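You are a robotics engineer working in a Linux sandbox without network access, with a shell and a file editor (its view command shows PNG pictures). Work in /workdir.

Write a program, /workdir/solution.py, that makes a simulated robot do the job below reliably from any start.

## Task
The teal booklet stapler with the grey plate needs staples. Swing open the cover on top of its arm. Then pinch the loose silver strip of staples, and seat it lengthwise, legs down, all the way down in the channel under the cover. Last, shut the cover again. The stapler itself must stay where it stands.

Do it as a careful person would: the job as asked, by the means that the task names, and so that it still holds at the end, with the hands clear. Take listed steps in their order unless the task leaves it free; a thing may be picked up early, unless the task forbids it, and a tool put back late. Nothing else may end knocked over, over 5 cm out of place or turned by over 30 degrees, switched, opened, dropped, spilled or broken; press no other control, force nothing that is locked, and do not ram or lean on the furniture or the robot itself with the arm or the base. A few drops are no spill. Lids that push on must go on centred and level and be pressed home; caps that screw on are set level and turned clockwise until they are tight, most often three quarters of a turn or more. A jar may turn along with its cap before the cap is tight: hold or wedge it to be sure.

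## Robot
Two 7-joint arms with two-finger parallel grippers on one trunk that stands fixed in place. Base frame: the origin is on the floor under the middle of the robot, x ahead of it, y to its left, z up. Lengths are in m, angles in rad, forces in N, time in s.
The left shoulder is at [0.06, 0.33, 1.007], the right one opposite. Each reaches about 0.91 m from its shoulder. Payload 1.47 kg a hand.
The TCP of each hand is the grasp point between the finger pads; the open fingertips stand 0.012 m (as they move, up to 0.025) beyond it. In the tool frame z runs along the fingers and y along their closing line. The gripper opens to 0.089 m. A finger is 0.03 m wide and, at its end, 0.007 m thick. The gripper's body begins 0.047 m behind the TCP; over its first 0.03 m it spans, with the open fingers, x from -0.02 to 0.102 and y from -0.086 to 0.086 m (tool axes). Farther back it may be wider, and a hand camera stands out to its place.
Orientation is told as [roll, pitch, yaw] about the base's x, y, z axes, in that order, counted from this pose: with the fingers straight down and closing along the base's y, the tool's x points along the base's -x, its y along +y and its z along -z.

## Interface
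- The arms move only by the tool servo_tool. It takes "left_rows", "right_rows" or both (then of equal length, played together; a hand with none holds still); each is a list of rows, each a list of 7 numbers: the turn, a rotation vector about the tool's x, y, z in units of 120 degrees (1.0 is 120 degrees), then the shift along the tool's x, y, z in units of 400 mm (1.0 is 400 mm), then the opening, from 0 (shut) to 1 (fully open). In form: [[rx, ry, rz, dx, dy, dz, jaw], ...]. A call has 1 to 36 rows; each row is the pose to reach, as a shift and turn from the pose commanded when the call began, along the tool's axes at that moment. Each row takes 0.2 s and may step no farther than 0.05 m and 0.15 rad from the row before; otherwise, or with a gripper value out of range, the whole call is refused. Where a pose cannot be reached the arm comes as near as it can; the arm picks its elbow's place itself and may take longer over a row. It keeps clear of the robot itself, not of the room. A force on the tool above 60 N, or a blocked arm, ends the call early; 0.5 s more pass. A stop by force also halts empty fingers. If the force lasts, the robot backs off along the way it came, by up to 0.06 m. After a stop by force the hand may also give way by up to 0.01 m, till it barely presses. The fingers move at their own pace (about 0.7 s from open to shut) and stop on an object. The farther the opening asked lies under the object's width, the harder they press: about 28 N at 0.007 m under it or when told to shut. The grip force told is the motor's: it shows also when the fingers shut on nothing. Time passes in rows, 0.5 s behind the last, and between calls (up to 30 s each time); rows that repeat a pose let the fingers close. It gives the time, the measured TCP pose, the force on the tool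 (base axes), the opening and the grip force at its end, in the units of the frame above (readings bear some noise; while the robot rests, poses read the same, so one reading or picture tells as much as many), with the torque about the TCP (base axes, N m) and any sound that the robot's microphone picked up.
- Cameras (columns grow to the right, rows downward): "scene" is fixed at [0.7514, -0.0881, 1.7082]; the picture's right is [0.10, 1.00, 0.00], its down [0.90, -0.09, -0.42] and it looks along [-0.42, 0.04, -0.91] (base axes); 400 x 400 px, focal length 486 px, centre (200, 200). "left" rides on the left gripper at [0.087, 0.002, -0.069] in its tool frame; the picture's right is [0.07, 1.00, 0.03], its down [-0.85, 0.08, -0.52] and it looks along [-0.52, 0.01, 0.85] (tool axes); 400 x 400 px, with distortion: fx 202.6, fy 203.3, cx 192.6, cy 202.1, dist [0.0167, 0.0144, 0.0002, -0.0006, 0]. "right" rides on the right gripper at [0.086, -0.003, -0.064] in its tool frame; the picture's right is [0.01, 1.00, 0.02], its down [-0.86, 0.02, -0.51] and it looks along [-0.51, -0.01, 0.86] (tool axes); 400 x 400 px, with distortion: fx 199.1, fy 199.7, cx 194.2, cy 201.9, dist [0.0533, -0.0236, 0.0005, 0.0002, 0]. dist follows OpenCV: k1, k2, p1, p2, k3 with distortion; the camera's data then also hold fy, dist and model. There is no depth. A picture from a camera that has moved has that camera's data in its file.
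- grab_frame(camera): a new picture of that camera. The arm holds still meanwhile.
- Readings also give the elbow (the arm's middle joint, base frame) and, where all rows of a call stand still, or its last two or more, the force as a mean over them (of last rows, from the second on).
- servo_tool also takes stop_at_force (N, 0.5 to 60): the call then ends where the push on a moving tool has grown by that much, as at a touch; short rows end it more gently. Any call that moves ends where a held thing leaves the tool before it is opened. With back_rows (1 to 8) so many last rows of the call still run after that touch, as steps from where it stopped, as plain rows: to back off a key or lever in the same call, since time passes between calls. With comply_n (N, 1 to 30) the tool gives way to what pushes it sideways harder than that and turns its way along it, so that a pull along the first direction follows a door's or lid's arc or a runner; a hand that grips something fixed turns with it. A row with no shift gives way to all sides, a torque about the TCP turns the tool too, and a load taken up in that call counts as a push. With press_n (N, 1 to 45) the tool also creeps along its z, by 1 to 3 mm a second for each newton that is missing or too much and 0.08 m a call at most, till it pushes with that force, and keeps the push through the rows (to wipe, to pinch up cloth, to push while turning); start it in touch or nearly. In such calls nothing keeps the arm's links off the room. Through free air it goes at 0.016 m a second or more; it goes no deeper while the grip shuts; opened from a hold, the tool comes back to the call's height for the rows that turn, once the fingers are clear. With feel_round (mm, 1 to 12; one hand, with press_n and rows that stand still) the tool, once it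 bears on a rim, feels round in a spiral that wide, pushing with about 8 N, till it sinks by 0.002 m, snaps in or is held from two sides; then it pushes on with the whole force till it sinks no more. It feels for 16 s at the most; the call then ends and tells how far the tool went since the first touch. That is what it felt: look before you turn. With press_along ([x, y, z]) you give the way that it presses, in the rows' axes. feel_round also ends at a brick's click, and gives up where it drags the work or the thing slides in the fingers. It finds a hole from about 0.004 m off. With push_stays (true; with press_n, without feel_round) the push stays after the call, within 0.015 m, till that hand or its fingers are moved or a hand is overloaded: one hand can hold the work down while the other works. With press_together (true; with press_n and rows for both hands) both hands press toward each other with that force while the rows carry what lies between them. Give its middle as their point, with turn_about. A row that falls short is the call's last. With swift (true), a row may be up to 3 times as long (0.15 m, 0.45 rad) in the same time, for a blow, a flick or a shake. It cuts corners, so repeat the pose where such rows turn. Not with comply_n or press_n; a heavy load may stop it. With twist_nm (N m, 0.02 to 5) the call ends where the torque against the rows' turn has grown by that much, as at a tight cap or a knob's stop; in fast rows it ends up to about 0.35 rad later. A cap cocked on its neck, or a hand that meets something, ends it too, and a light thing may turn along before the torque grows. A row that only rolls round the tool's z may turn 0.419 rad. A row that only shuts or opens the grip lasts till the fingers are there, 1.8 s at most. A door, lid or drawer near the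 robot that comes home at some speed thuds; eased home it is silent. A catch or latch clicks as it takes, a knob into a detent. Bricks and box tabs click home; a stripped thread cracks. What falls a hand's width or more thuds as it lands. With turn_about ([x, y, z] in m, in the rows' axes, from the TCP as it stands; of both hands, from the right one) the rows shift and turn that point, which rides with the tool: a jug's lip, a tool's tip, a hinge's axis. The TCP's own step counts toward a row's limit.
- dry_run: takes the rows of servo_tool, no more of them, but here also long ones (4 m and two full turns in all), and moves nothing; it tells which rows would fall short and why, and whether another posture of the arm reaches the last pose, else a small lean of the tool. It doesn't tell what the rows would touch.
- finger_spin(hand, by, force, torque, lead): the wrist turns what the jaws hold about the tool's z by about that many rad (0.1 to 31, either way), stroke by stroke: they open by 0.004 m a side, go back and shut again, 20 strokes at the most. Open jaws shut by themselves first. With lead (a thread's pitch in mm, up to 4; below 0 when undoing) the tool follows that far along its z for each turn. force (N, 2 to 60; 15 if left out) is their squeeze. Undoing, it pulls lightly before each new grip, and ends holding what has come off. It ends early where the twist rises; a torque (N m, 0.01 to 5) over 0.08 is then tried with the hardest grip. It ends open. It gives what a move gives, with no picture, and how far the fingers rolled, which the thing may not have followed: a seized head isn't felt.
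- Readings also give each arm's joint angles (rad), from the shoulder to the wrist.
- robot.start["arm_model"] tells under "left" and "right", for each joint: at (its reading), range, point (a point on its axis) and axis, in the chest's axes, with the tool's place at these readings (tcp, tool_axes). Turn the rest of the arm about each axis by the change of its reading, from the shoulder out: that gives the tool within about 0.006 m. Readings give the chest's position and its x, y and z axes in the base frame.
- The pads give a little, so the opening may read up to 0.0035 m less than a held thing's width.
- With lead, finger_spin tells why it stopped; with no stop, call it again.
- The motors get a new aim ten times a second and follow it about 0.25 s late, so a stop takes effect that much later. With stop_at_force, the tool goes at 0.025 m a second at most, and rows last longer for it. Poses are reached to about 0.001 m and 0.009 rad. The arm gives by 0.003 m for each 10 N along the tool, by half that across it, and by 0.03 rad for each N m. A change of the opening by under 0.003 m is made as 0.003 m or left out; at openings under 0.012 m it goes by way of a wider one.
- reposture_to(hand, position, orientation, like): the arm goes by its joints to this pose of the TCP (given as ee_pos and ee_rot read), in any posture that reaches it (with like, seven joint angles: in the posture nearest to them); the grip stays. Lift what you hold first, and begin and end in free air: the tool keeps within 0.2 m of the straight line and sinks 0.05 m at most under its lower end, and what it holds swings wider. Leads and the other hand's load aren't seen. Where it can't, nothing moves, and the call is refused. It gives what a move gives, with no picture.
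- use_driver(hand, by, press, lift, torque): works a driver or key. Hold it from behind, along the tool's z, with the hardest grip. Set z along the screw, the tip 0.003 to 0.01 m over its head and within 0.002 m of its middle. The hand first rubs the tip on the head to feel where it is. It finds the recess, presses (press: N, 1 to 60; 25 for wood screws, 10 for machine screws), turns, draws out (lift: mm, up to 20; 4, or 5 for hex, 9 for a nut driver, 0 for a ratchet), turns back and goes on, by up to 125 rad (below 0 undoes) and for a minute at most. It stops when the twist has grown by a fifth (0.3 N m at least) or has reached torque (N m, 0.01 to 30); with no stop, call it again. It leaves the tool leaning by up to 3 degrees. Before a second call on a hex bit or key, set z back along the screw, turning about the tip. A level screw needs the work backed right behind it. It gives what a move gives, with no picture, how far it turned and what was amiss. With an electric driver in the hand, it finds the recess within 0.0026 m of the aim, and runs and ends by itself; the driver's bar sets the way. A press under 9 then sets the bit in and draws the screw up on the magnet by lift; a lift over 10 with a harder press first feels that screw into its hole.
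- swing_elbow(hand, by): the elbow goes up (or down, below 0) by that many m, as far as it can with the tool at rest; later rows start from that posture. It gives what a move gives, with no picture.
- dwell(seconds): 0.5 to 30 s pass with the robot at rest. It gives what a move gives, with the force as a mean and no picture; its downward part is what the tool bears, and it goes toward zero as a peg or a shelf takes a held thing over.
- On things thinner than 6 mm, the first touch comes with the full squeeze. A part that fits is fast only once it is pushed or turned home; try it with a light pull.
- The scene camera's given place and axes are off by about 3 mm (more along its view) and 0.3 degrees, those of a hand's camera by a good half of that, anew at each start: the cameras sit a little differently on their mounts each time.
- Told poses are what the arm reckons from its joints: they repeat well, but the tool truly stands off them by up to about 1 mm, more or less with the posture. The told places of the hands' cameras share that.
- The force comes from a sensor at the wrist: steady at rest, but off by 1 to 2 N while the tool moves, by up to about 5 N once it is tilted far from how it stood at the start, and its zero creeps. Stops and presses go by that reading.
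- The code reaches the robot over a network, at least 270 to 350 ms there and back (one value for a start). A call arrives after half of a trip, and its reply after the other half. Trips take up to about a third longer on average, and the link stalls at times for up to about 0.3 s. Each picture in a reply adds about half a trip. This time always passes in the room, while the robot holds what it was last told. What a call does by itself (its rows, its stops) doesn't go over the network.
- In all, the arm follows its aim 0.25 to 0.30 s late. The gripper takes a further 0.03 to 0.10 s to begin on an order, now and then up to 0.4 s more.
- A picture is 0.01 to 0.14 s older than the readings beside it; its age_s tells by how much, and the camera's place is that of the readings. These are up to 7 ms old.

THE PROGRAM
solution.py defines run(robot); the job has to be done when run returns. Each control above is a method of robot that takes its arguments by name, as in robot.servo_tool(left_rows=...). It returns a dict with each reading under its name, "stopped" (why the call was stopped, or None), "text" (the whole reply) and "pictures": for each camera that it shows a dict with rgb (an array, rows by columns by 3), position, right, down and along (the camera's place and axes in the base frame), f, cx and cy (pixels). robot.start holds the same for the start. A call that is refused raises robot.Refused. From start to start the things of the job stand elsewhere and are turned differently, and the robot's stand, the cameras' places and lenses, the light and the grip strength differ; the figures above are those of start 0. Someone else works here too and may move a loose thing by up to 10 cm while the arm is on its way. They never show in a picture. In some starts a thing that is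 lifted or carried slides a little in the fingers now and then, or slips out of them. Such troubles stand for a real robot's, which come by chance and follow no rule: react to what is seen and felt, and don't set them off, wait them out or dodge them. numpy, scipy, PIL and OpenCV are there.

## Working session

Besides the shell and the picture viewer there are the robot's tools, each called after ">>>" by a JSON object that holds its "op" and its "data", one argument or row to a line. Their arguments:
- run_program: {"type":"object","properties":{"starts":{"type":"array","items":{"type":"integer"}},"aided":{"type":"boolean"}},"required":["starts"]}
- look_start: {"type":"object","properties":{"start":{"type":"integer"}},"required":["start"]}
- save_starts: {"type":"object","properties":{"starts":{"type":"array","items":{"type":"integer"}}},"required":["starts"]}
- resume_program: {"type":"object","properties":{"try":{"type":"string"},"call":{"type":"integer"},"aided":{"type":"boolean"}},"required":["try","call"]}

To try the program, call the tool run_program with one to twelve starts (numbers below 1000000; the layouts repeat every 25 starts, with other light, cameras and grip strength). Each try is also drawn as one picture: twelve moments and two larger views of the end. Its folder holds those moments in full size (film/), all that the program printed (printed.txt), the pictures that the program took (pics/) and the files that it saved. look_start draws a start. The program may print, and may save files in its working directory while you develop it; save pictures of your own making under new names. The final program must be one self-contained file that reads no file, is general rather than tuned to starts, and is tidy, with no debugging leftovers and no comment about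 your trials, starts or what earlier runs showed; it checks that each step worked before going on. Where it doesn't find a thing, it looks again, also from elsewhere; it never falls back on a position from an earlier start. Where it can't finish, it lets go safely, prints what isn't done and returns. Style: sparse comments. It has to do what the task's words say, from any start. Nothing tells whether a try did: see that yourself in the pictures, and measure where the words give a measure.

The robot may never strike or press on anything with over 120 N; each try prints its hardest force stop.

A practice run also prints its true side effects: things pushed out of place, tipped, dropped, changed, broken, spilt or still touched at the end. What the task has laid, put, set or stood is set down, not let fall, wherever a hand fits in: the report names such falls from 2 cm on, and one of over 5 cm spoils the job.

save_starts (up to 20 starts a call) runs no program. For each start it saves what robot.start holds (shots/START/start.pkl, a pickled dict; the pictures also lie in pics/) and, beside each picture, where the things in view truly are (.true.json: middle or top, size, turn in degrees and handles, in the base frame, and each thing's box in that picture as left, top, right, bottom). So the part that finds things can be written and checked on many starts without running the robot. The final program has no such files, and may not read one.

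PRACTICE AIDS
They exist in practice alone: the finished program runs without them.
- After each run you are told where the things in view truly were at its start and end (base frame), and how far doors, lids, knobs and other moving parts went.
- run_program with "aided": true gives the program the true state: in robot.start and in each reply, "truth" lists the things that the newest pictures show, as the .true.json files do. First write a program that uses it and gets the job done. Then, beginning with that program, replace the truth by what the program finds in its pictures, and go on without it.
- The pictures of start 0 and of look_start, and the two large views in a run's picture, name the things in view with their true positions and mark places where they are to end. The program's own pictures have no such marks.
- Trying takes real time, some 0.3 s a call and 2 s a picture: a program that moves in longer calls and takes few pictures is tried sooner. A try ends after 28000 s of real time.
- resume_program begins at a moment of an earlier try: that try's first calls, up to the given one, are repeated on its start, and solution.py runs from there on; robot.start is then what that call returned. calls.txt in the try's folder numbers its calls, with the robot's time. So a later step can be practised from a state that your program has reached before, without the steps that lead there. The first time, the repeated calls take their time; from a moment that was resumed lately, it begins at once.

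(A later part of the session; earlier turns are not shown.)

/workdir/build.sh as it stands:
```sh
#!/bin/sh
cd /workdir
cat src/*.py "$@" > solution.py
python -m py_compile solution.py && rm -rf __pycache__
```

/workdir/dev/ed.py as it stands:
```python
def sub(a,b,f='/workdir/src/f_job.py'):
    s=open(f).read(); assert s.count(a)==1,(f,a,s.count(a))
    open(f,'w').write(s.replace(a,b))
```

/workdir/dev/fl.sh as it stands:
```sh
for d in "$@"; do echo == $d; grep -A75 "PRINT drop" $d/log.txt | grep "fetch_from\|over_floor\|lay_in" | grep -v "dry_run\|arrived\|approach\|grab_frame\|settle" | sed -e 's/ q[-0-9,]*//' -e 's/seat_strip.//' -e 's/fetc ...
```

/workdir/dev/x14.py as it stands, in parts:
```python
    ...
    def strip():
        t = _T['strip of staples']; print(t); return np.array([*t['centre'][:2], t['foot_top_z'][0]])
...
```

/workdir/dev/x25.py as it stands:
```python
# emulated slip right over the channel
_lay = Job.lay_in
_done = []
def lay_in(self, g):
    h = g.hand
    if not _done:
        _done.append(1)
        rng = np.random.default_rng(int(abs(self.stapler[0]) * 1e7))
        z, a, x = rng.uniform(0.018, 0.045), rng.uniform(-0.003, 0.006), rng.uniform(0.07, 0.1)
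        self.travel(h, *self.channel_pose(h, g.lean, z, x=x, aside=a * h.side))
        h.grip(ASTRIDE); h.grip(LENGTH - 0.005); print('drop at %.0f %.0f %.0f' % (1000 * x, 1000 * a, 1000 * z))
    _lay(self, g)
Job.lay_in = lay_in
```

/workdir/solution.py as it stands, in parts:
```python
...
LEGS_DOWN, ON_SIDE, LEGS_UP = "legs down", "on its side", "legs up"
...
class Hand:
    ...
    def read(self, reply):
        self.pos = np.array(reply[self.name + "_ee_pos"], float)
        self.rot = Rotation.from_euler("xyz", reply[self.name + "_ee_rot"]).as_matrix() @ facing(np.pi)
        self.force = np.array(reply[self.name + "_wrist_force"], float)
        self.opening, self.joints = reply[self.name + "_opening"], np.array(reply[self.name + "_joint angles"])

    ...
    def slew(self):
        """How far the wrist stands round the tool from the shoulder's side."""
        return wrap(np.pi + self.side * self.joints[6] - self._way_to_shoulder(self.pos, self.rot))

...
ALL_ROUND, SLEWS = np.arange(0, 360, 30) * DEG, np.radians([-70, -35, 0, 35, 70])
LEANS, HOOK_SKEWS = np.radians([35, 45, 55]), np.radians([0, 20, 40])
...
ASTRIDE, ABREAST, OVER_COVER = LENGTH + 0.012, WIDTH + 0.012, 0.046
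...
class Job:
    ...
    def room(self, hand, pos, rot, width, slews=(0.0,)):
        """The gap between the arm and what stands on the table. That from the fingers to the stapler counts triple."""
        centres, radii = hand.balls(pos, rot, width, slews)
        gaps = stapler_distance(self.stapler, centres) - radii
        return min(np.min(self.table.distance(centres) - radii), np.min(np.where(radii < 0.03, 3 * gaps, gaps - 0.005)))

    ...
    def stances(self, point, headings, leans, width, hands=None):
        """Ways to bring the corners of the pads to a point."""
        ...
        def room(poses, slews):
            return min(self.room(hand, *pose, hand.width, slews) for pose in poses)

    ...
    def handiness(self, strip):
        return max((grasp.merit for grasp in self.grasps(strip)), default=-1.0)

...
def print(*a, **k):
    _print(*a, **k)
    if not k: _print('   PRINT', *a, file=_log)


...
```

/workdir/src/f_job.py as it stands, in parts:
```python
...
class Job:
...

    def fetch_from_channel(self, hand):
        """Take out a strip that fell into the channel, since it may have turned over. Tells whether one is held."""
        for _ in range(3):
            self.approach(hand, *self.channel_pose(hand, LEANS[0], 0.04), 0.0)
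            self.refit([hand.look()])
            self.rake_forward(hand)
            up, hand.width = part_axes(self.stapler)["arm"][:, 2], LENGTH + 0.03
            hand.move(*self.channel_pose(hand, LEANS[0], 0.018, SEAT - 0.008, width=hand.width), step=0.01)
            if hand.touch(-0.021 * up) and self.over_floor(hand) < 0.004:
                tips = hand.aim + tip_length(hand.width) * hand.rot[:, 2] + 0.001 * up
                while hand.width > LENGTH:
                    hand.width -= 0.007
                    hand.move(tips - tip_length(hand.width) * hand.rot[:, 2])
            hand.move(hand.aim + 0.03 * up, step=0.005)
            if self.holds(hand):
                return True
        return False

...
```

>>> {"op": "resume_program", "data": {
  "try": "121_start13",
  "call": 101,
  "aided": true
}}

```text
start 13: the program ran to its end; ended at 242 s after 37 calls; force stops 0; side effects: none; picture: runs/126_start13/film.png
truly, at the start (base frame, m): stapler cover middle [0.528, 0.032, 0.884], turned to 15.4 degrees (shut 0.0, open 100.0); strip of staples middle [0.606, 0.326, 0.803], turned -89.0 degrees; stapler magazine top [0.545, 0.033, 0.847], turned 92.0 degrees; stapler arm middle [0.545, 0.033, 0.847], turned to -0.0 degrees (shut 0.0, open 11.0); bottle of craft paint middle [0.483, 0.249, 0.848], turned 151.0 degrees; booklet stapler middle [0.576, 0.034, 0.831], turned 92.0 degrees; book middle [0.477, 0.514, 0.901], turned 100.0 degrees
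truly, at the end (base frame, m): stapler cover middle [0.434, 0.029, 0.922], turned to 97.5 degrees (shut 0.0, open 100.0); strip of staples middle [0.491, 0.032, 0.843], turned 178.0 degrees; stapler arm middle [0.547, 0.033, 0.847], turned to -0.0 degrees (shut 0.0, open 11.0); booklet stapler middle [0.578, 0.034, 0.831], turned 92.0 degrees; bottle of craft paint middle [0.483, 0.249, 0.848], turned 151.0 degrees; tag punch lever middle [0.838, -0.075, 0.86], turned to -0.0 degrees (shut 0.0, open 22.0); tag punch middle [0.807, -0.096, 0.825], turned -55.0 degrees; mug middle [0.838, 0.098, 0.847], turned 157.0 degrees; pencil middle [0.832, 0.19, 0.803], turned 5.0 degrees; pencil middle [0.83, 0.214, 0.803], turned 5.0 degrees; treat pouch middle [0.719, 0.339, 0.805]; pencil middle [0.81, 0.263, 0.803], turned 3.0 degrees; seal embosser middle [0.798, -0.293, 0.825], turned -71.0 degrees; small parcel middle [0.661, 0.458, 0.835], turned 11.0 degrees
truly, parts that move: stapler cover turns from 0 (shut) to 100 (open) degrees: 15.4 at the start, 14.7 to 97.5 on the way, 97.5 at the end; stapler arm turns from 0 (shut) to 11 (open) degrees: -0 at the start, -0 to -0 on the way, -0 at the end; embosser lever turns from 0 (shut) to 20 (open) degrees: -0 at the start, -0 to -0 on the way, -0 at the end; postal scale tare button slides from 0 (shut) to 2 (open) mm: -0 at the start, -0 to -0 on the way, -0 at the end; tag punch lever turns from 0 (shut) to 22 (open) degrees: -0 at the start, -0 to -0 on the way, -0 at the end
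held False 29/1/-11,-4
```

```bash
cd /workdir; for d in runs/124_start6 runs/126_start13; do echo == $d; cat $d/log.txt | grep "fetch_from\|over_floor\|fit" | grep -v "dry_run\|arrived\|approach\|grab_frame\|settle" | sed -e 's/ q[-0-9,]*//' -e 's/fetch_from_channel/F/' -e 's/ cov[0-9]*//' -e 's/ t[0-9.]* / /' -e 's/ (.*//' -e 's/stopped in//' | awk '/over_floor/{printf " OF%s",$2; next}{printf "\n%s",$0}' | cut -c1-150 | head -26; echo; done
```

```text
== runs/124_start6

   fit [ 479.8 -155.2  838.1  -17.5   95.2] d [ 2.8 -0.2  0.1  0.5  0.1] ag 0.50 err [ 2.8 -0.2 -0.9  0.5  0.1]
7 F/rake_forward/touch r24 p[ 515.3 -172.5  865.1] f[-0.4 -1.1  0.8] op0.0000 strip@[ 41   0 -14] yaw-14 tilt11 ##  row 17 OF6.5
8 F/rake_forward r1 p[ 515.4 -172.6  865.1] f[-1.2 -1.2  3.2] op0.0000 strip@[ 41   0 -14] yaw-14 tilt11
9 F/rake_forward r28 p[ 565.6 -187.9  874.6] f[-0.4 -1.   0.4] op0.0000 strip@[ 48   0 -13] yaw-14 tilt11
10 F/rake_forward r14 p[ 563.4 -187.6  888.4] f[-0.3 -1.1  0.6] op0.0000 strip@[ 48   0 -13] yaw-14 tilt11
11 F r2 p[ 560.4 -179.8  877. ] f[-0.1 -0.9  0.7] op0.0817 strip@[ 48   0 -13] yaw-14 tilt11
12 F/touch r21 p[ 562.1 -180.8  865.5] f[-0.2 -1.2  0.8] op0.0817 strip@[ 48   0 -13] yaw-14 tilt11 ##  row 14 OF6.5
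13 F r7 p[ 556.9 -179.   895.3] f[ 0.  -1.3  1. ] op0.0817 strip@[ 48   0 -13] yaw-14 tilt11
   fit [ 486.6 -156.6  838.3  -17.6   95.2] d [ 6.8 -1.4  0.1 -0.   0. ] ag 0.45 err [ 1.6  0.4 -0.7  0.3  0.1]
18 F/rake_forward/touch r24 p[ 522.  -174.   864.9] f[-0.4 -1.2  0.9] op0.0000 strip@[ 48   0 -13] yaw-14 tilt11 ##  row 17 OF6.2
19 F/rake_forward r1 p[ 522.  -174.   864.9] f[-1.3 -1.2  3.3] op0.0000 strip@[ 48   0 -13] yaw-14 tilt11
20 F/rake_forward r28 p[ 572.7 -189.8  874.6] f[-0.2 -1.   0.6] op0.0000 strip@[ 59   1 -14] yaw-14 tilt11
21 F/rake_forward r14 p[ 570.3 -189.   887.7] f[-0.3 -1.2  0.3] op0.0000 strip@[ 59   1 -14] yaw-14 tilt11
22 F r2 p[ 566.5 -182.   876.9] f[-0.1 -1.4  0.5] op0.0821 strip@[ 59   1 -14] yaw-14 tilt11
23 F/touch r21 p[ 569.1 -183.1  864.8] f[-0.4 -1.4  0.9] op0.0821 strip@[ 59   1 -14] yaw-14 tilt11 ##  row 15 OF5.7
24 F r7 p[ 563.9 -180.4  894.5] f[-0.4 -1.3  0.8] op0.0821 strip@[ 59   1 -14] yaw-14 tilt11
   fit [ 493.8 -158.1  838.4  -17.6   95.2] d [ 7.2 -1.5  0.1 -0.   0. ] ag 0.44 err [ 1.8 -0.1 -0.6  0.7  0. ]
29 F/rake_forward/touch r24 p[ 529.  -175.4  865. ] f[-0.5 -1.1  1. ] op0.0000 strip@[ 59   1 -14] yaw-14 tilt11 ##  row 17 OF6.2
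30 F/rake_forward r1 p[ 529.1 -175.4  865. ] f[-1.1 -1.1  3.4] op0.0000 strip@[ 59   1 -14] yaw-14 tilt11
31 F/rake_forward r28 p[ 579.7 -190.9  874.5] f[-0.3 -1.2  0.8] op0.0000 strip@[ 68   1 -13] yaw-14 tilt11
32 F/rake_forward r14 p[ 577.2 -190.1  888.5] f[-0.3 -1.2  0.9] op0.0000 strip@[ 68   1 -13] yaw-14 tilt11
33 F r2 p[ 574.3 -183.2  876.6] f[-0.5 -1.3  0.8] op0.0817 strip@[ 68   1 -13] yaw-14 tilt11
34 F/touch r21 p[ 577.4 -184.7  860.9] f[-0.7 -1.2  1.3] op0.0817 strip@[ 70   1 -14] yaw-14 tilt11 ##  row 19 OF1.4
35 F r1 p[ 576.3 -185.5  863.4] f[-0.4 -1.1  1.1] op0.0749 strip@[ 76   1 -14] yaw-15 tilt11
36 F r1 p[ 575.4 -186.4  865.4] f[-0.3 -1.2  0.8] op0.0677 strip@[ 79   2 -13] yaw-15 tilt11

== runs/126_start13

   fit [458.7  30.4 846.5   2.   97.1] d [ 0.7  0.4 -0.5  0.1 -0.1] ag 0.80 err [ 0.7  0.4 -1.5  0.1 -0.1]
9 F/rake_forward/touch l24 p[495.4  37.3 879.5] f[0.4 0.1 0.1] op0.0000 strip@[ 30   3 -11] yaw-179 tilt90 ##  row 10 OF12.9
10 F/rake_forward l1 p[495.7  36.9 879.6] f[-1.2  0.3  1.9] op0.0000 strip@[ 30   3 -11] yaw-179 tilt91
11 F/rake_forward l27 p[548.1  38.7 889.7] f[-2.9 -0.3  3.7] op0.0000 strip@[ 79   2 -11] yaw-179 tilt90
12 F/rake_forward l14 p[546.6  39.1 902.2] f[ 0.4 -0.1 -0.2] op0.0000 strip@[ 30   4 -11] yaw-177 tilt90
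13 F l2 p[542.1  33.  884.8] f[ 0.4 -0.2  0. ] op0.0819 strip@[ 30   4 -11] yaw-177 tilt90
14 F/touch l21 p[543.3  31.9 880.7] f[ 0.3 -0.1  0.6] op0.0819 strip@[ 30   3 -11] yaw-177 tilt93 ##  row 7 OF13.5
15 F l7 p[538.1  32.2 909.9] f[ 0.7 -0.1 -0.3] op0.0819 strip@[ 30   4 -11] yaw-177 tilt90
   fit [459.7  30.3 846.2   2.   97.1] d [ 0.9 -0.1 -0.3 -0.  -0. ] ag 0.73 err [ 0.7  0.3 -1.8  0.1 -0.2]
20 F/rake_forward/touch l24 p[496.8  36.6 879.8] f[0.5 0.2 0.2] op0.0000 strip@[ 30   4 -11] yaw-177 tilt90 ##  row 10 OF13.3
21 F/rake_forward l1 p[496.8  36.7 879.7] f[-0.1  0.2  2.6] op0.0000 strip@[ 30   4 -11] yaw-177 tilt90
22 F/rake_forward l28 p[548.5  38.1 889.4] f[-2.8 -0.1  3.9] op0.0000 strip@[ 79   3 -11] yaw-177 tilt90
23 F/rake_forward l14 p[547.3  38.7 902.1] f[ 0.2  0.1 -0.1] op0.0000 strip@[ 29   2 -11] yaw-179 tilt90
24 F l2 p[543.6  31.9 883.7] f[ 0.5  0.1 -0.1] op0.0819 strip@[ 29   2 -11] yaw-179 tilt90
25 F/touch l21 p[544.4  32.5 880.8] f[0.2 0.2 0.3] op0.0819 strip@[ 29   2 -11] yaw-179 tilt90 ##  row 6 OF13.8
26 F l7 p[538.2  32.6 910.3] f[ 0.3  0.  -0.5] op0.0819 strip@[ 29   2 -11] yaw-179 tilt90
   fit [460.5  30.1 846.1   2.   97.1] d [ 0.8 -0.2 -0.1  0.   0.1] ag 0.74 err [ 0.5  0.1 -1.9  0.1 -0.3]
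31 F/rake_forward/touch l24 p[497.   36.9 879.6] f[0.2 0.2 0.3] op0.0000 strip@[ 29   2 -11] yaw-179 tilt90 ##  row 9 OF13.3
32 F/rake_forward l1 p[497.1  36.8 879.5] f[-0.1  0.2  2.5] op0.0000 strip@[ 29   2 -11] yaw-179 tilt90
33 F/rake_forward l28 p[550.7  38.4 888.5] f[ 0.2 -0.1 -0.4] op0.0000 strip@[ 29   1 -11] yaw178 tilt91
34 F/rake_forward l14 p[548.2  39.  902.6] f[ 0.2  0.2 -0.3] op0.0000 strip@[ 29   1 -11] yaw178 tilt91
35 F l2 p[544.3  32.4 884. ] f[ 0.3  0.  -0.1] op0.0819 strip@[ 29   1 -11] yaw178 tilt91
36 F/touch l21 p[545.4  32.2 880.3] f[0.1 0.3 0.1] op0.0819 strip@[ 29   1 -11] yaw178 tilt91 ##  row 6 OF13.4
37 F l7 p[539.2  32.  909.4] f[ 0.1  0.2 -0.5] op0.0819 strip@[ 29   1 -11] yaw178 tilt91
```

```bash
cd /workdir; ./build.sh dev/rec.py dev/x25.py
```

```text
(no output)
```

>>> {"op": "run_program", "data": {
  "starts": [20,409,8,1],
  "aided": true
}}

```text
start 20: the program ran to its end; ended at 1141 s after 633 calls; force stops 0; side effects: none; picture: runs/127_start20/film.png
truly, at the start (base frame, m): stapler cover middle [0.573, -0.147, 0.857], turned to -0.0 degrees (shut 0.0, open 100.0); strip of staples middle [0.649, 0.115, 0.796], turned -146.0 degrees; stapler magazine top [0.582, -0.15, 0.84], turned 76.0 degrees; bottle of craft paint middle [0.564, -0.42, 0.842], turned 12.0 degrees; stapler arm middle [0.582, -0.15, 0.839], turned to -0.0 degrees (shut 0.0, open 11.0)
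truly, at the end (base frame, m): stapler cover middle [0.573, -0.145, 0.857], turned to -0.0 degrees (shut 0.0, open 100.0); strip of staples middle [80.944, 15.351, -100.004], turned -15.0 degrees; stapler magazine top [0.582, -0.148, 0.84], turned 75.0 degrees; bottle of craft paint middle [0.564, -0.42, 0.842], turned 12.0 degrees
truly, parts that move: stapler cover turns from 0 (shut) to 100 (open) degrees: -0 at the start, -0 to 96.7 on the way, -0 at the end; stapler arm turns from 0 (shut) to 11 (open) degrees: -0 at the start, -0 to -0 on the way, -0 at the end; postal scale tare button slides from 0 (shut) to 2 (open) mm: -0 at the start, -0 to -0 on the way, -0 at the end; tag punch lever turns from 0 (shut) to 22 (open) degrees: -0 at the start, -0 to -0 on the way, -0 at the end; embosser lever turns from 0 (shut) to 20 (open) degrees: -0 at the start, -0 to -0 on the way, -0 at the end
The strip slipped from the fingers.
The strip slipped from the fingers.
Could not seat the strip: stopped in row 6 (left hand): the arm was blocked (forearm on something outside); the commanded pose is now the measured one.
The strip slipped from the fingers.
The strip slipped from the fingers.
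The stapler is loaded and shut.

start 409: the program ran to its end; ended at 320 s after 182 calls; force stops 0; side effects: none; picture: runs/127_start409/film.png
truly, at the start (base frame, m): stapler cover middle [0.575, 0.037, 0.868], turned to -0.0 degrees (shut 0.0, open 100.0); strip of staples middle [0.664, 0.309, 0.807], turned -22.0 degrees; stapler magazine top [0.585, 0.035, 0.851], turned 83.0 degrees; bottle of hardener middle [0.525, 0.199, 0.883], turned -50.0 degrees
truly, at the end (base frame, m): stapler cover middle [0.572, 0.04, 0.868], turned to -0.0 degrees (shut 0.0, open 100.0); strip of staples middle [78.423, 25.262, -99.993], turned -6.0 degrees; stapler magazine top [0.582, 0.039, 0.851], turned 84.0 degrees; bottle of hardener middle [0.525, 0.199, 0.883], turned -50.0 degrees
truly, parts that move: stapler cover turns from 0 (shut) to 100 (open) degrees: -0 at the start, -0 to 95.3 on the way, -0 at the end; stapler arm turns from 0 (shut) to 11 (open) degrees: -0 at the start, -0 to 5.2 on the way, -0 at the end; embosser lever turns from 0 (shut) to 20 (open) degrees: -0 at the start, -0 to -0 on the way, -0 at the end; postal scale tare button slides from 0 (shut) to 2 (open) mm: -0 at the start, -0 to -0 on the way, -0 at the end; tag punch lever turns from 0 (shut) to 22 (open) degrees: -0 at the start, -0 to -0 on the way, -0 at the end
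The strip slipped from the fingers.
The stapler is loaded and shut.

start 8: the program ran to its end; ended at 595 s after 330 calls; force stops 0; side effects: none; picture: runs/127_start8/film.png
truly, at the start (base frame, m): stapler cover middle [0.572, -0.095, 0.878], turned to 11.0 degrees (shut 0.0, open 100.0); strip of staples middle [0.603, 0.076, 0.803], turned 66.0 degrees; stapler magazine top [0.586, -0.091, 0.847], turned 105.0 degrees; book middle [0.528, -0.359, 0.909], turned 126.0 degrees; stapler arm middle [0.586, -0.091, 0.847], turned to -0.0 degrees (shut 0.0, open 11.0); pot of basil middle [0.538, 0.32, 0.925], turned -57.0 degrees
truly, at the end (base frame, m): stapler cover middle [0.576, -0.093, 0.864], turned to -0.0 degrees (shut 0.0, open 100.0); strip of staples middle [80.628, 16.667, -99.997], turned 14.0 degrees; stapler magazine top [0.585, -0.091, 0.847], turned 105.0 degrees; book middle [0.528, -0.359, 0.909], turned 126.0 degrees; pot of basil middle [0.538, 0.32, 0.925], turned -57.0 degrees
truly, parts that move: stapler cover turns from 0 (shut) to 100 (open) degrees: 11 at the start, -0 to 98.5 on the way, -0 at the end; stapler arm turns from 0 (shut) to 11 (open) degrees: -0 at the start, -0 to 5.6 on the way, -0 at the end; embosser lever turns from 0 (shut) to 20 (open) degrees: -0 at the start, -0 to -0 on the way, -0 at the end; postal scale tare button slides from 0 (shut) to 2 (open) mm: -0 at the start, -0 to -0 on the way, -0 at the end; tag punch lever turns from 0 (shut) to 22 (open) degrees: -0 at the start, -0 to -0 on the way, -0 at the end; bag sealer time dial turns from -90 (shut) to 90 (open) degrees: -90 at the start, -90 to -90 on the way, -90 at the end
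drop at 84 6 45
The strip slipped from the fingers.
The strip slipped from the fingers.
The strip slipped from the fingers.
The stapler is loaded and shut.

start 1: the program ran to its end; ended at 355 s after 202 calls; force stops 0; side effects: none; picture: runs/127_start1/film.png
truly, at the start (base frame, m): stapler cover middle [0.515, -0.012, 0.879], turned to 15.4 degrees (shut 0.0, open 100.0); strip of staples middle [0.581, 0.221, 0.798], turned -114.0 degrees; stapler magazine top [0.532, -0.012, 0.843], turned 91.0 degrees; book middle [0.581, -0.261, 0.897], turned 30.0 degrees; stapler arm middle [0.532, -0.012, 0.842], turned to -0.0 degrees (shut 0.0, open 11.0)
truly, at the end (base frame, m): stapler cover middle [0.522, -0.012, 0.86], turned to -0.0 degrees (shut 0.0, open 100.0); strip of staples middle [80.29, 18.42, -100.002], turned -179.0 degrees; stapler magazine top [0.531, -0.012, 0.843], turned 91.0 degrees; book middle [0.581, -0.261, 0.897], turned 30.0 degrees
truly, parts that move: stapler cover turns from 0 (shut) to 100 (open) degrees: 15.4 at the start, -0 to 100 on the way, -0 at the end; stapler arm turns from 0 (shut) to 11 (open) degrees: -0 at the start, -0 to -0 on the way, -0 at the end; embosser lever turns from 0 (shut) to 20 (open) degrees: -0 at the start, -0 to -0 on the way, -0 at the end; postal scale tare button slides from 0 (shut) to 2 (open) mm: -0 at the start, -0 to -0 on the way, -0 at the end; tag punch lever turns from 0 (shut) to 22 (open) degrees: -0 at the start, -0 to -0 on the way, -0 at the end
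drop at 83 2 45
The strip slipped from the fingers.
The strip slipped from the fingers.
The stapler is loaded and shut.
```

```bash
cd /workdir; for s in 20 8 1; do echo == $s; grep "PRINT\|grasp \|near r\|fetch_from_channel/touch\|slide_out/grip\|set_down/grip" runs/127_start$s/log.txt | sed -e 's/ q[-0-9,]*//' -e 's/seat_strip.//' -e 's/ f\[[^]]*\]//' -e 's/ ##.*//' | cut -c1-140 | grep -v "near r" ; done; grep -B14 "PRINT Could" runs/127_start20/log.txt | sed -e 's/seat_strip.//' | cut -c1-260; grep -m3 " fit" runs/127_start20/log.txt
```

```text
== 20
   grasp left merit 3.49 heading -56 lean 45 chan 1.01
   PRINT The strip slipped from the fingers.
   grasp left merit 3.11 heading 58 lean 35 chan 1.01
   PRINT The strip slipped from the fingers.
   grasp left merit 0.73 heading 50 lean 35 chan 1.01
201 t358.4 carry/set_down/grip l1 p[627.   58.3 818.7] op0.0720
227 t398.9 reach_strip/slide_out/grip l1 p[613.3  56.  823. ] op0.0127 cov94 strip[615  53 796] yaw122 tilt180
230 t404.4 reach_strip/slide_out/grip l1 p[574.5  66.1 822.8] op0.0249 cov94 strip[577  63 796] yaw122 tilt180
   PRINT Could not seat the strip: stopped in row 6 (left hand): the arm was blocked (forearm on something outside); the commanded pose is n
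   grasp left merit 2.78 heading 32 lean 55 chan 1.01
338 t594.7 carry/set_down/grip l1 p[602.1  11.5 819.5] op0.0724 cov96 strip[593  -6 799] yaw153 tilt90
   grasp left merit 0.99 heading -117 lean 35 chan 1.01
365 t642.2 carry/set_down/grip l1 p[600.6  10.3 819.1] op0.0720
   grasp left merit 0.86 heading -108 lean 55 chan 1.01
395 t693.2 carry/set_down/grip l1 p[598.4  12.5 819.5] op0.0720 cov96 strip[592  -6 799] yaw161 tilt90
   grasp left merit 1.00 heading -109 lean 35 chan 1.01
420 t737.5 carry/set_down/grip l1 p[598.8  12.  819. ] op0.0720 cov96 strip[595   0 796] yaw-12 tilt180
   grasp left merit 1.01 heading -102 lean 55 chan 1.01
449 t786.4 carry/set_down/grip l1 p[595.9  13.9 819.3] op0.0720 cov96 strip[592  -6 799] yaw168 tilt90
   grasp left merit 1.01 heading -102 lean 35 chan 1.01
   PRINT The strip slipped from the fingers.
   grasp right merit 3.48 heading -50 lean 45 chan 1.01
   PRINT The strip slipped from the fingers.
510 t910.0 fetch_from_channel/touch r21 p[ 581.1 -146.7  862.1] op0.0821 cov96 strip[ 521 -211  796] yaw-140 tilt0
528 t946.8 fetch_from_channel/touch r21 p[ 580.8 -146.4  862. ] op0.0821 cov96 strip[ 521 -211  796] yaw-140 tilt0
544 t981.1 fetch_from_channel/touch r21 p[ 581.2 -145.6  862.1] op0.0815 cov97 strip[ 521 -211  796] yaw-140 tilt0
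560 t1024.4 reach_strip/slide_out/grip r1 p[ 526.1 -203.8  821.5] op0.0127 cov97 strip[ 520 -210  796] yaw-140 tilt0
563 t1033.4 reach_strip/slide_out/grip r1 p[ 558.3 -319.9  821.5] op0.0249 cov97 strip[ 552 -327  796] yaw-140 tilt0
   grasp right merit 2.97 heading -50 lean 35 chan 1.01
   PRINT The stapler is loaded and shut.
== 8
   grasp left merit 2.89 heading -24 lean 35 chan 1.01
   PRINT drop at 84 6 45
   PRINT The strip slipped from the fingers.
111 t193.5 fetch_from_channel/touch l21 p[586.2 -91.6 870.6] op0.0816 cov98 strip@[103   3 -15] yaw13 tilt169
123 t215.8 set_down/grip l1 p[564.1  47.2 831. ] op0.0720
   grasp left merit 0.99 heading 6 lean 55 chan 0.47
144 t249.8 carry/set_down/grip l1 p[584.6  49.1 826.4] op0.0723 cov98 strip[566  47 806] yaw96 tilt90
   grasp left merit 3.04 heading 6 lean 35 chan 1.01
162 t280.4 carry/set_down/grip l1 p[583.6  49.4 826. ] op0.0723 cov98 strip[572  49 803] yaw97 tilt0
   grasp left merit 3.51 heading 6 lean 35 chan 1.01
   PRINT The strip slipped from the fingers.
189 t332.9 fetch_from_channel/touch l21 p[585.9 -91.5 870.4] op0.0816 cov98 strip@[ 91   4 -11] yaw15 tilt125
201 t356.0 set_down/grip l1 p[563.8  47.2 829.7] op0.0720 cov98 strip[558  47 803] yaw96 tilt180
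   grasp left merit 1.01 heading 6 lean 55 chan 0.47
231 t402.7 carry/set_down/grip l1 p[579.6  49.1 826.6] op0.0723 cov98 strip[561  47 806] yaw97 tilt90
   grasp left merit 3.04 heading 7 lean 35 chan 0.51
251 t436.8 carry/set_down/grip l1 p[582.   49.3 826.1] op0.0720 cov98 strip[567  48 803] yaw93 tilt0
   grasp left merit 3.44 heading 3 lean 45 chan 0.99
   PRINT The strip slipped from the fingers.
   grasp left merit 2.84 heading -39 lean 35 chan 0.51
   PRINT The stapler is loaded and shut.
== 1
   grasp left merit 3.32 heading -25 lean 35 chan 1.01
   PRINT drop at 83 2 45
   PRINT The strip slipped from the fingers.
109 t182.8 fetch_from_channel/touch l21 p[532.9 -13.2 865.6] op0.0819 cov100 strip@[102  -1 -14] yaw179 tilt169
119 t203.2 set_down/grip l1 p[503.3 126.  824.9] op0.0721
   grasp left merit 1.02 heading -86 lean 55 chan 1.01
   PRINT The strip slipped from the fingers.
   grasp left merit 3.32 heading -49 lean 35 chan 1.01
   PRINT The stapler is loaded and shut.
227 t398.9 reach_strip/slide_out/grip l1 p[613.3  56.  823. ] f[ 0.1 -0.1 -0.1] op0.0127 q-14,34,40,119,13,6,-55 cov94 strip[615  53 796] yaw122 tilt180
228 t401.5 reach_strip/slide_out l8 p[574.4  66.  823.7] f[ 0.2  0.3 -0.2] op0.0127 q-20,30,47,128,15,2,-56 cov94 strip[576  63 796] yaw122 tilt180
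229 t403.0 reach_strip/slide_out/touch l23 p[574.5  66.2 822.8] f[0.3 0.3 0.4] op0.0127 q-20,30,46,128,15,2,-56 cov94 strip[577  63 796] yaw122 tilt180 ## stopped in row 3 (left hand): the force on the tool changed by as much as was asked; the commanded pose n
230 t404.4 reach_strip/slide_out/grip l1 p[574.5  66.1 822.8] f[0.  0.  0.4] op0.0249 q-20,30,46,128,15,2,-56 cov94 strip[577  63 796] yaw122 tilt180
231 t405.9 reach_strip/slide_out l3 p[574.6  66.5 847.5] f[ 0.  -0.1 -0.6] op0.0249 q-23,27,49,128,16,5,-55 cov94 strip[577  63 796] yaw122 tilt180
232 t405.9 reach_strip/sight_strip/look_for_strip/hover/approach/travel dry_run cov94 strip[577  63 796] yaw122 tilt180
233 t409.4 reach_strip/sight_strip/look_for_strip/hover/approach/travel l10 p[569.7  60.8 880.2] f[ 0.2  0.  -0.6] op0.0887 q64,27,-19,120,90,-25,-50 cov94 strip[577  63 796] yaw122 tilt180
234 t409.4 reach_strip/sight_strip/look_for_strip/hover/approach/travel dry_run cov94 strip[577  63 796] yaw122 tilt180
235 t411.8 reach_strip/sight_strip/look_for_strip/hover/approach/travel l6 p[566.   58.7 879.7] f[ 0.6  0.3 -0.6] op0.0887 q58,50,-9,81,122,-60,-60 cov88 strip[577  63 796] yaw122 tilt180 ## the left wrist leant on something, up to 5 N
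   arrived left slew -143 room -24 off [-0.3  0.5 -0.2]
236 t411.8 reach_strip/sight_strip/look_for_strip grab_frame cov88 strip[577  63 796] yaw122 tilt180
   near r0.03 0.83 [576.6  63.6 793.8] 122 legs down
237 t411.8 reach_strip/hover/approach/travel dry_run cov88 strip[577  63 796] yaw122 tilt180
238 t416.8 reach_strip/hover/approach/travel l6 p[574.4  60.7 853.6] f[ 0.2  0.1 -0.3] op0.0720 q42,50,4,71,136,-59,-80 cov88 strip[577  63 796] yaw122 tilt180 ## the left forearm leant on something, up to 15 N ## stops so far: 1 ## stopped in row 6 (left hand
   PRINT Could not seat the strip: stopped in row 6 (left hand): the arm was blocked (forearm on something outside); the commanded pose is now the measured one.
   fit [ 498.  -126.3  841.8  -14.4   -0.2] d [-2.8 -2.7 -2.2  1.6 -0.2] ag 0.84 err [ 0.   1.7  0.8 -0.1 -0.2]
   fit [ 498.1 -127.4  841.6  -14.6   -0.2] d [ 0.1 -1.1 -0.2 -0.1  0. ] ag 0.80 err [ 0.1  0.6  0.6 -0.2 -0.2]
   fit [ 497.7 -126.4  841.3  -14.4   -0.6] d [-0.4  1.  -0.4  0.2 -0.4] ag 0.72 err [-1.3  1.6  0.3  0.1 -0.6]
```

View /workdir/runs/127_start20/film.png

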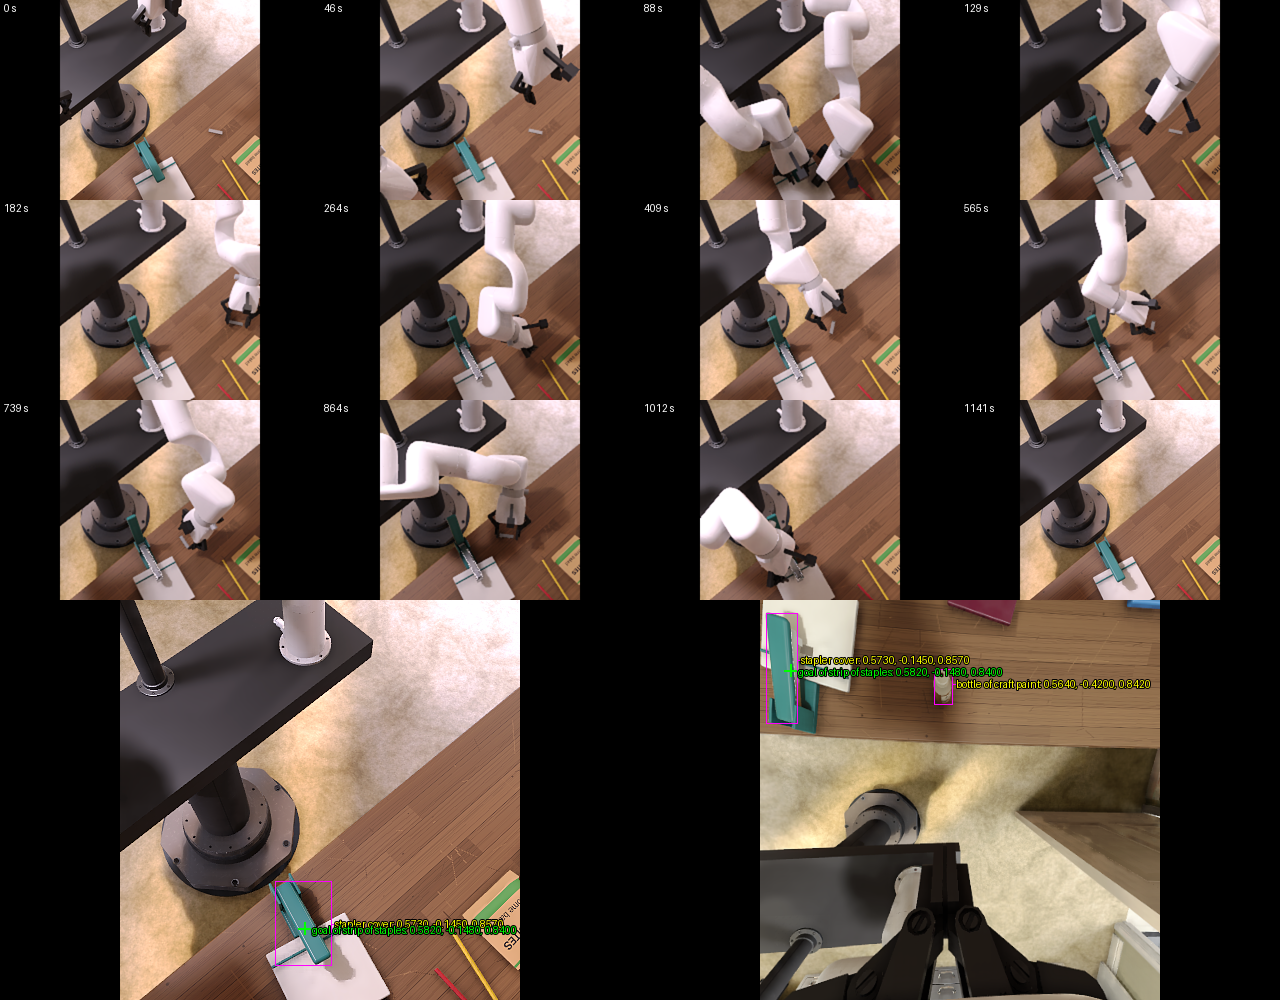

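```bash
cd /workdir; grep "grasp \|near r\|groove\|reach_strip.* grab_frame" runs/127_start20/log.txt | sed -e 's/seat_strip.//' | cut -c1-130 | sed -n '38,100p'
```

```text
324 t567.2 reach_strip grab_frame cov96 strip[577  63 796] yaw122 tilt180
   near r0.02 0.79 [576.5  63.4 793.2] 122 legs down
   groove 0.287 (1, 0)
   groove 0.030 (-1, 0)
327 t571.1 reach_strip grab_frame cov96 strip[577  63 796] yaw122 tilt180
   near r0.02 0.80 [576.7  63.5 793.2] 122 legs down
   groove 0.254 (1, 0)
   groove 0.131 (-1, 0)
   grasp left merit 2.78 heading 32 lean 55 chan 1.01
346 t605.8 reach_strip/sight_strip/look_for_strip grab_frame cov96 strip[593  -6 799] yaw153 tilt90
   near r0.03 0.82 [593.3  -6.3 793.2] 153 on its side
350 t612.4 reach_strip grab_frame cov96 strip[593  -6 799] yaw153 tilt90
   near r0.02 0.77 [593.2  -6.5 793.2] 153 on its side
   grasp left merit 0.99 heading -117 lean 35 chan 1.01
373 t653.3 reach_strip/sight_strip/look_for_strip grab_frame
   near r0.03 0.81 [594.4  -2.3 793.2] 162 legs down
376 t658.1 reach_strip grab_frame
   near r0.02 0.75 [594.6  -2.7 793.2] 162 legs down
   groove 0.355 (1, 0)
   groove 0.243 (-1, 0)
379 t662.3 reach_strip grab_frame
   near r0.02 0.67 [594.2  -2.4 793.2] 162 legs down
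   groove 0.381 (1, 0)
   groove 0.147 (-1, 0)
   grasp left merit 0.86 heading -108 lean 55 chan 1.01
403 t704.3 reach_strip/sight_strip/look_for_strip grab_frame cov96 strip[592  -6 799] yaw161 tilt90
   near r0.03 0.77 [591.7  -6.1 793.2] 161 on its side
406 t708.9 reach_strip grab_frame cov96 strip[592  -6 799] yaw161 tilt90
   near r0.02 0.80 [591.7  -6.  793.2] 161 on its side
   grasp left merit 1.00 heading -109 lean 35 chan 1.01
428 t748.4 reach_strip/sight_strip/look_for_strip grab_frame cov96 strip[595   0 796] yaw-12 tilt180
   near r0.03 0.86 [594.9  -0.4 793.2] 168 legs down
431 t753.0 reach_strip grab_frame cov96 strip[595   0 796] yaw-12 tilt180
   near r0.02 0.80 [595.   -0.4 793.2] 168 legs down
   groove 0.598 (1, 0)
   groove 0.019 (-1, 0)
434 t757.2 reach_strip grab_frame cov96 strip[595   0 796] yaw-12 tilt180
   near r0.02 0.73 [594.9  -0.2 793.2] 168 legs down
   groove 0.327 (1, 0)
   groove 0.002 (-1, 0)
   grasp left merit 1.01 heading -102 lean 55 chan 1.01
457 t797.6 reach_strip/sight_strip/look_for_strip grab_frame cov96 strip[592  -6 799] yaw168 tilt90
   near r0.03 0.82 [591.5  -6.6 793.2] 168 on its side
460 t802.1 reach_strip grab_frame cov96 strip[592  -6 799] yaw168 tilt90
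   near r0.02 0.75 [591.8  -6.8 793.2] 168 on its side
   grasp left merit 1.01 heading -102 lean 35 chan 1.01
470 t820.3 reach_strip/sight_strip/look_for_strip grab_frame cov96 strip[585  22 796] yaw-141 tilt0
   near r0.13 0.90 [585.6  22.4 793.2] 40 legs down
485 t858.0 reach_strip grab_frame cov96 strip[585  22 796] yaw-141 tilt0
   near r0.02 0.89 [584.4  22.2 793.2] 39 legs down
   groove 0.003 (1, 0)
   groove 0.003 (-1, 0)
   grasp right merit 3.48 heading -50 lean 45 chan 1.01
555 t996.0 reach_strip/sight_strip/look_for_strip grab_frame cov97 strip[ 521 -211  796] yaw-140 tilt0
   near r0.13 0.84 [ 521.  -208.7  793.2] 40 legs down
573 t1044.0 reach_strip/sight_strip/look_for_strip grab_frame cov97 strip[ 552 -327  796] yaw-140 tilt0
   near r0.03 0.70 [ 551.5 -326.5  793.2] 40 legs down
578 t1049.7 reach_strip grab_frame cov97 strip[ 552 -327  796] yaw-140 tilt0
   near r0.02 0.83 [ 551.7 -326.4  793.2] 40 legs down
   groove 0.009 (1, 0)
   groove 0.022 (-1, 0)
583 t1055.2 reach_strip/legs_point_up grab_frame cov97 strip[ 552 -327  796] yaw-140 tilt0
   groove 0.018 (0, np.float64(1.0))
```

```bash
cd /workdir/dev; cat > e75.py <<'EOF'
from ed import sub
sub('''                options.append((worth + stance.merit + self.handiness(there), stance, there))
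''', '''                rolls_on = strip.lie == LEGS_UP and bool(self.stances(foot, [stance.heading], LEANS, ASTRIDE))
                options.append((worth + stance.merit + self.handiness(there) + 2 * rolls_on, stance, there))
''')
sub('''            count, slews = 10 if room(poses[:10], SLEWS) > 0.005 else 2, [hand.slew()]
''', '''            slews = [hand.slew()]
            count = 10 if room(poses[:10], np.r_[SLEWS, SLEWS / 2 + slews]) > 0.005 else 2
''')
EOF
python e75.py; cd ..; ./build.sh; awk 'length > 120' solution.py; python -m pyflakes solution.py 2>&1 | head; python - <<'EOF'
import re,ast
s=open('/workdir/solution.py').read()
t=ast.parse(s)
names={n.name for n in ast.walk(t) if isinstance(n,(ast.FunctionDef,ast.ClassDef))}|{n.id for n in ast.walk(t) if isinstance(n,ast.Name) and n.id.isupper()}|{n.attr for n in ast.walk(t) if isinstance(n,ast.Attribute) and isinstance(n.ctx,ast.Store)}
print([n for n in names if len(re.findall(r'\b'+n+r'\b',s))<2])
EOF
cat src/c_table.py; sed -n '/def lay_in/,/Shutting the cover/p' solution.py; wc solution.py
```

```text
python3.13: No module named pyflakes
['run']


# ---------------------------------------------------------------- the table and what stands on it

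AREA = (0.25, -0.65), (0.95, 0.65)


def top_views(views, points):
    rgb, seen = zip(*(view.colours(points) for view in views))
    return np.array(rgb), np.array(seen)


def table_height(views):
    """The level at which the pictures agree best."""
    grid = Grid((0.42, -0.3), (0.78, 0.3), 0.004)

    def disagreement(z):
        rgb, seen = top_views(views, grid.at(z))
        logs = np.log(rgb.sum(-1) + 20)
        detail = logs - ndimage.uniform_filter(logs, (1, 7, 7))
        seen = ndimage.minimum_filter(seen, (1, 7, 7))
        seen &= seen.sum(0) > 1
        return np.minimum(abs(detail - (detail * seen).sum(0) / np.maximum(seen.sum(0), 1)), 0.1)[seen].mean()

    rough = min(np.arange(0.70, 0.92, 0.005), key=disagreement)
    return min(rough + np.arange(-0.004, 0.0041, 0.001), key=disagreement)


def stapler_guesses(views, table, count=3):
    """Poses where a pale square has something teal behind it."""
    grid = Grid(*AREA, 0.005)
    rgb, seen = top_views(views, grid.at(table + PLATE_TOP - FOOT))
    top = masked_median(rgb, seen[..., None]).astype(np.float32)
    pale = np.log(top.min(-1) + 10)
    pale = np.clip((pale - np.median(pale[seen.sum(0) > 2])) / 0.4, 0, 1)
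    teal = ((tealness(rgb) * seen).sum(0) / np.maximum(seen.sum(0), 1)).astype(np.float32)
    square = [(-0.03, 0.09, -0.075, 0.075, 1), (0.102, 0.12, -0.08, 0.08, -0.2),
              (-0.06, 0.1, 0.085, 0.1, -0.2), (-0.06, 0.1, -0.1, -0.085, -0.2),
              (-0.085, -0.067, 0.03, 0.08, -0.1), (-0.085, -0.067, -0.08, -0.03, -0.1)]
    bar = [(-0.16, -0.065, -0.02, 0.02, 1), (-0.16, 0.0, 0.05, 0.08, -0.3), (-0.16, 0.0, -0.08, -0.05, -0.3)]
    yaws = np.arange(-180, 180, 4) * DEG
    scores = np.array([cv2.filter2D(pale, -1, patch_kernel(square, yaw, grid.step))
                       + cv2.filter2D(teal, -1, patch_kernel(bar, yaw, grid.step)) for yaw in yaws])
    for _ in range(count):
        k, i, j = np.unravel_index(np.argmax(scores), scores.shape)
        scores[:, np.linalg.norm(grid.xy - grid.xy[i, j], axis=-1) < 0.06] = -1
        yield np.array([*(grid.xy[i, j] - 0.15 * turn(Z, yaws[k])[:2, 0]), table - FOOT, yaws[k], 0.0])


class Table:
    """The table's level, its colour and the plate's in each camera, and how high things stand on it."""

    def __init__(self, views, stapler):
        self.z = stapler[2] + FOOT
        self.wood, self.grey = {}, {}
        around = Grid(stapler[:2] - [0.0, 0.3], stapler[:2] + [0.25, 0.3], 0.005).at(self.z)
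        plate = stapler[:3] + Grid((0.13, -0.07), (0.24, 0.07), 0.005).at(PLATE_TOP) @ turn(Z, stapler[3]).T
        for hand in {view.hand for view in views}:
            for colours, points in ((self.wood, around), (self.grey, plate)):
                rgb, seen = top_views([view for view in views if view.hand == hand], points)
                colours[hand] = np.median(rgb[seen], 0) if seen.any() else np.full(3, 200.0)
        self.grid = Grid(*AREA, 0.01)
        self.heights = self._relief(views)
        raised = (self.heights > 0.025) & ~np.any(over_stapler(stapler, self.grid.xy, 0.035), 0)
        solid = raised[..., None] & (np.arange(-0.005, 0.6, self.grid.step) < self.heights[..., None])
        self.gaps = ndimage.distance_transform_edt(~solid, sampling=self.grid.step)
        rgb, seen = top_views(views, self.grid.at(self.z))
        grey, off = (masked_median(np.array(a), seen) for a in zip(*map(self.greyness, views, rgb)))
        self.wooden = (abs(grey) < 0.5) & (off < 0.4) & seen.any(0) & ~raised

    def distance(self, points):
        """How far the points are from everything on the table but the stapler."""
        cells = (points - [*self.grid.low, self.z]) / self.grid.step
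        return ndimage.map_coordinates(self.gaps, cells.T, order=1, mode="nearest")

    def bare(self, point):
        """The share of bare wood round a point."""
        return self.wooden[np.linalg.norm(self.grid.xy - point[:2], axis=-1) < 0.04].sum() / 50

    def greyness(self, view, rgb):
        """Colour as a step from wood (0) to grey (1), and how far it lies off that line."""
        wood = chroma(self.wood[view.hand])
        span = chroma(self.grey[view.hand]) - wood
        tint = (chroma(rgb) - wood) / np.linalg.norm(span)
        return tint @ unit(span), np.linalg.norm(np.cross(tint, unit(span)), axis=-1)

    def _relief(self, views):
        """Stereo between the pictures; a spot counts where several of them find it raised."""
        plan = Grid(np.subtract(AREA[0], 0.1), np.add(AREA[1], 0.1), 0.005)
        rgb, seen = top_views(views, plan.at(self.z))
        woods = np.array([self.wood[view.hand] for view in views], np.float32)[:, None, None]
        looks = 2 * (chroma(rgb) - chroma(woods)) + np.log((rgb + 20) / (woods + 20))
        looks -= 0.6 * ndimage.uniform_filter(looks * seen[..., None], (1, 9, 9, 1))
        looks = np.concatenate([looks, seen[..., None]], -1).astype(np.float32)
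        levels = np.r_[-self.z, -0.65, -0.5, -0.35, -0.2, -0.1, np.arange(0, 0.285, 0.01)]
        support = np.zeros((len(levels), *self.grid.xy.shape[:2]), int)
        eyes = np.array([view.origin - [*plan.low, self.z] for view in views])

        def mismatch(own, others, level):
            total, weight = 0.0, 1e-6
            for other in others:
                mine, theirs = 1 - level / eyes[[own, other], 2]
                shift = (eyes[own] * (1 - mine) - eyes[other] * (1 - theirs))[1::-1] / plan.step
                moved = cv2.warpAffine(looks[other], np.c_[np.eye(2) * mine, shift] / theirs, seen.shape[:0:-1],
                                       flags=cv2.INTER_LINEAR | cv2.WARP_INVERSE_MAP)
                both = ((moved[..., 3] > 0.99) & seen[own]).astype(np.float32)
                miss = cv2.transform(cv2.absdiff(moved, looks[own]), np.array([[1, 1, 1, 0]]) / 3)
                total, weight = total + np.minimum(miss, 0.4) * both, weight + both
            total, weight = cv2.blur(total, (7, 7)), cv2.blur(weight, (7, 7))
            return np.where(weight > 1.7, total / weight, float(level != 0))

        for own, eye in enumerate(eyes):
            others = np.argsort(np.linalg.norm(eyes - eye, axis=1))[1:6]
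            costs = np.array([mismatch(own, others, level) for level in levels])
            best = costs.argmin(0)
            raised = costs.min(0) < np.minimum(0.75 * costs[levels <= 0].min(0) - 0.012, 0.25)
            raised &= seen[own] & (best < len(levels) - 1)
            xy = eye[:2] + (plan.xy[raised] - plan.low - eye[:2]) * (1 - levels[best[raised], None] / eye[2])
            cells = np.c_[best[raised], (xy + plan.low - self.grid.low) / self.grid.step]
            counts = np.histogramdd(cells, [np.arange(n + 1) - 0.5 for n in support.shape])[0]
            support += ndimage.uniform_filter(counts, 3) * 27 > 4.5
        return ((support > 2) * np.maximum(levels, 0)[:, None, None]).max(0)
    def lay_in(self, grasp):
        """Set the strip on the channel's floor. A drop would set it sliding down the slope."""
        hand = grasp.hand
        self.travel(hand, *self.channel_pose(hand, grasp.lean, 0.026))
        self.refit([hand.look()])
        forward, _, up = part_axes(self.stapler)["arm"].T
        for aside in (0.0, 0.0025, -0.0025, 0.005, -0.005):
            self.check_held(hand)
            hand.settle(*self.channel_pose(hand, grasp.lean, 0.018, aside=aside * hand.side))
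            if hand.touch(-0.022 * up) and self.over_floor(hand) < 0.0065:
                break
        else:
            raise Setback("the strip does not go down into the channel")
        self.check_held(hand)
        hand.grip(ASTRIDE)
        self.seated = True
        hand.move(hand.aim + 0.001 * up)
        hand.move(hand.aim - 0.003 * forward, step=0.001)
        hand.move(hand.aim + 0.03 * up, step=0.005)

    def rake_forward(self, hand):
        """Draw or push what lies in the channel to its front, with the shut fingertips."""
        forward, _, up = part_axes(self.stapler)["arm"].T
        hand.settle(*self.channel_pose(hand, LEANS[0], 0.02, REAR, width=0.0))
        hand.touch(-0.023 * up)
        on_top = self.over_floor(hand) > 0.003
        hand.move(hand.aim + (-0.001 if on_top else 0.001) * up)
        hand.move(hand.aim + (0.054 if on_top else 0.015) * forward, step=0.002)
        hand.move(hand.aim + 0.014 * up, step=0.001)

    def fetch_from_channel(self, hand):
        """Take out a strip that fell into the channel, since it may have turned over. Tells whether one is held."""
        for _ in range(3):
            self.approach(hand, *self.channel_pose(hand, LEANS[0], 0.04), 0.0)
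            self.refit([hand.look()])
            self.rake_forward(hand)
            up, hand.width = part_axes(self.stapler)["arm"][:, 2], LENGTH + 0.03
            hand.move(*self.channel_pose(hand, LEANS[0], 0.018, SEAT - 0.008, width=hand.width), step=0.01)
            if hand.touch(-0.021 * up) and self.over_floor(hand) < 0.004:
                tips = hand.aim + tip_length(hand.width) * hand.rot[:, 2] + 0.001 * up
                while hand.width > LENGTH:
                    hand.width -= 0.007
                    hand.move(tips - tip_length(hand.width) * hand.rot[:, 2])
            hand.move(hand.aim + 0.03 * up, step=0.005)
            if self.holds(hand):
                return True
        return False

    def carry(self, strip, grasp):
        """Take the strip into the channel or, where this grasp does not allow that, lay it better."""
        if not ROLL[strip.lie] and self.channel_ease(grasp.hand, grasp.lean):
            self.lift_strip(grasp)
            self.lay_in(grasp)
        else:
            stance, there = self.resting_place(strip, grasp)
            self.lift_strip(grasp)
            self.set_down(stance, there)
            self.rolled_from = stance.heading if ROLL[strip.lie] else None

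    def seat_strip(self):
        self.open_cover()
        for _ in range(20):
            if self.seated:
                return
            if not any(self.channel_ease(hand, lean) for hand in self.hands for lean in LEANS):
                self.dead_ends.clear()
                raise Setback("no hand has room at the channel")
            strip, grasp = self.reach_strip()
            hand = grasp.hand
            try:
                self.carry(strip, grasp)
            except Setback:
                if self.holds(hand):
                    self.set_down(*self.resting_place(strip, grasp))
                if hand.width > LENGTH:
                    raise
                print("The strip slipped from the fingers.")
                under = hand.corner() - 0.04 * hand.rot[:, 0]
                self.leads, self.rolled_from = [Strip(0.0, np.array([*under[:2], self.table.z]))], None
                if over_stapler(self.stapler, hand.corner()[:2], 0.02)[1] and self.fetch_from_channel(hand):
                    self.set_down(*self.resting_place(strip._replace(lie=LEGS_DOWN), grasp._replace(lean=LEANS[0])))
        raise Setback("the strip could not be carried legs down")

    # Shutting the cover
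 1453  8586 72882 solution.py
```

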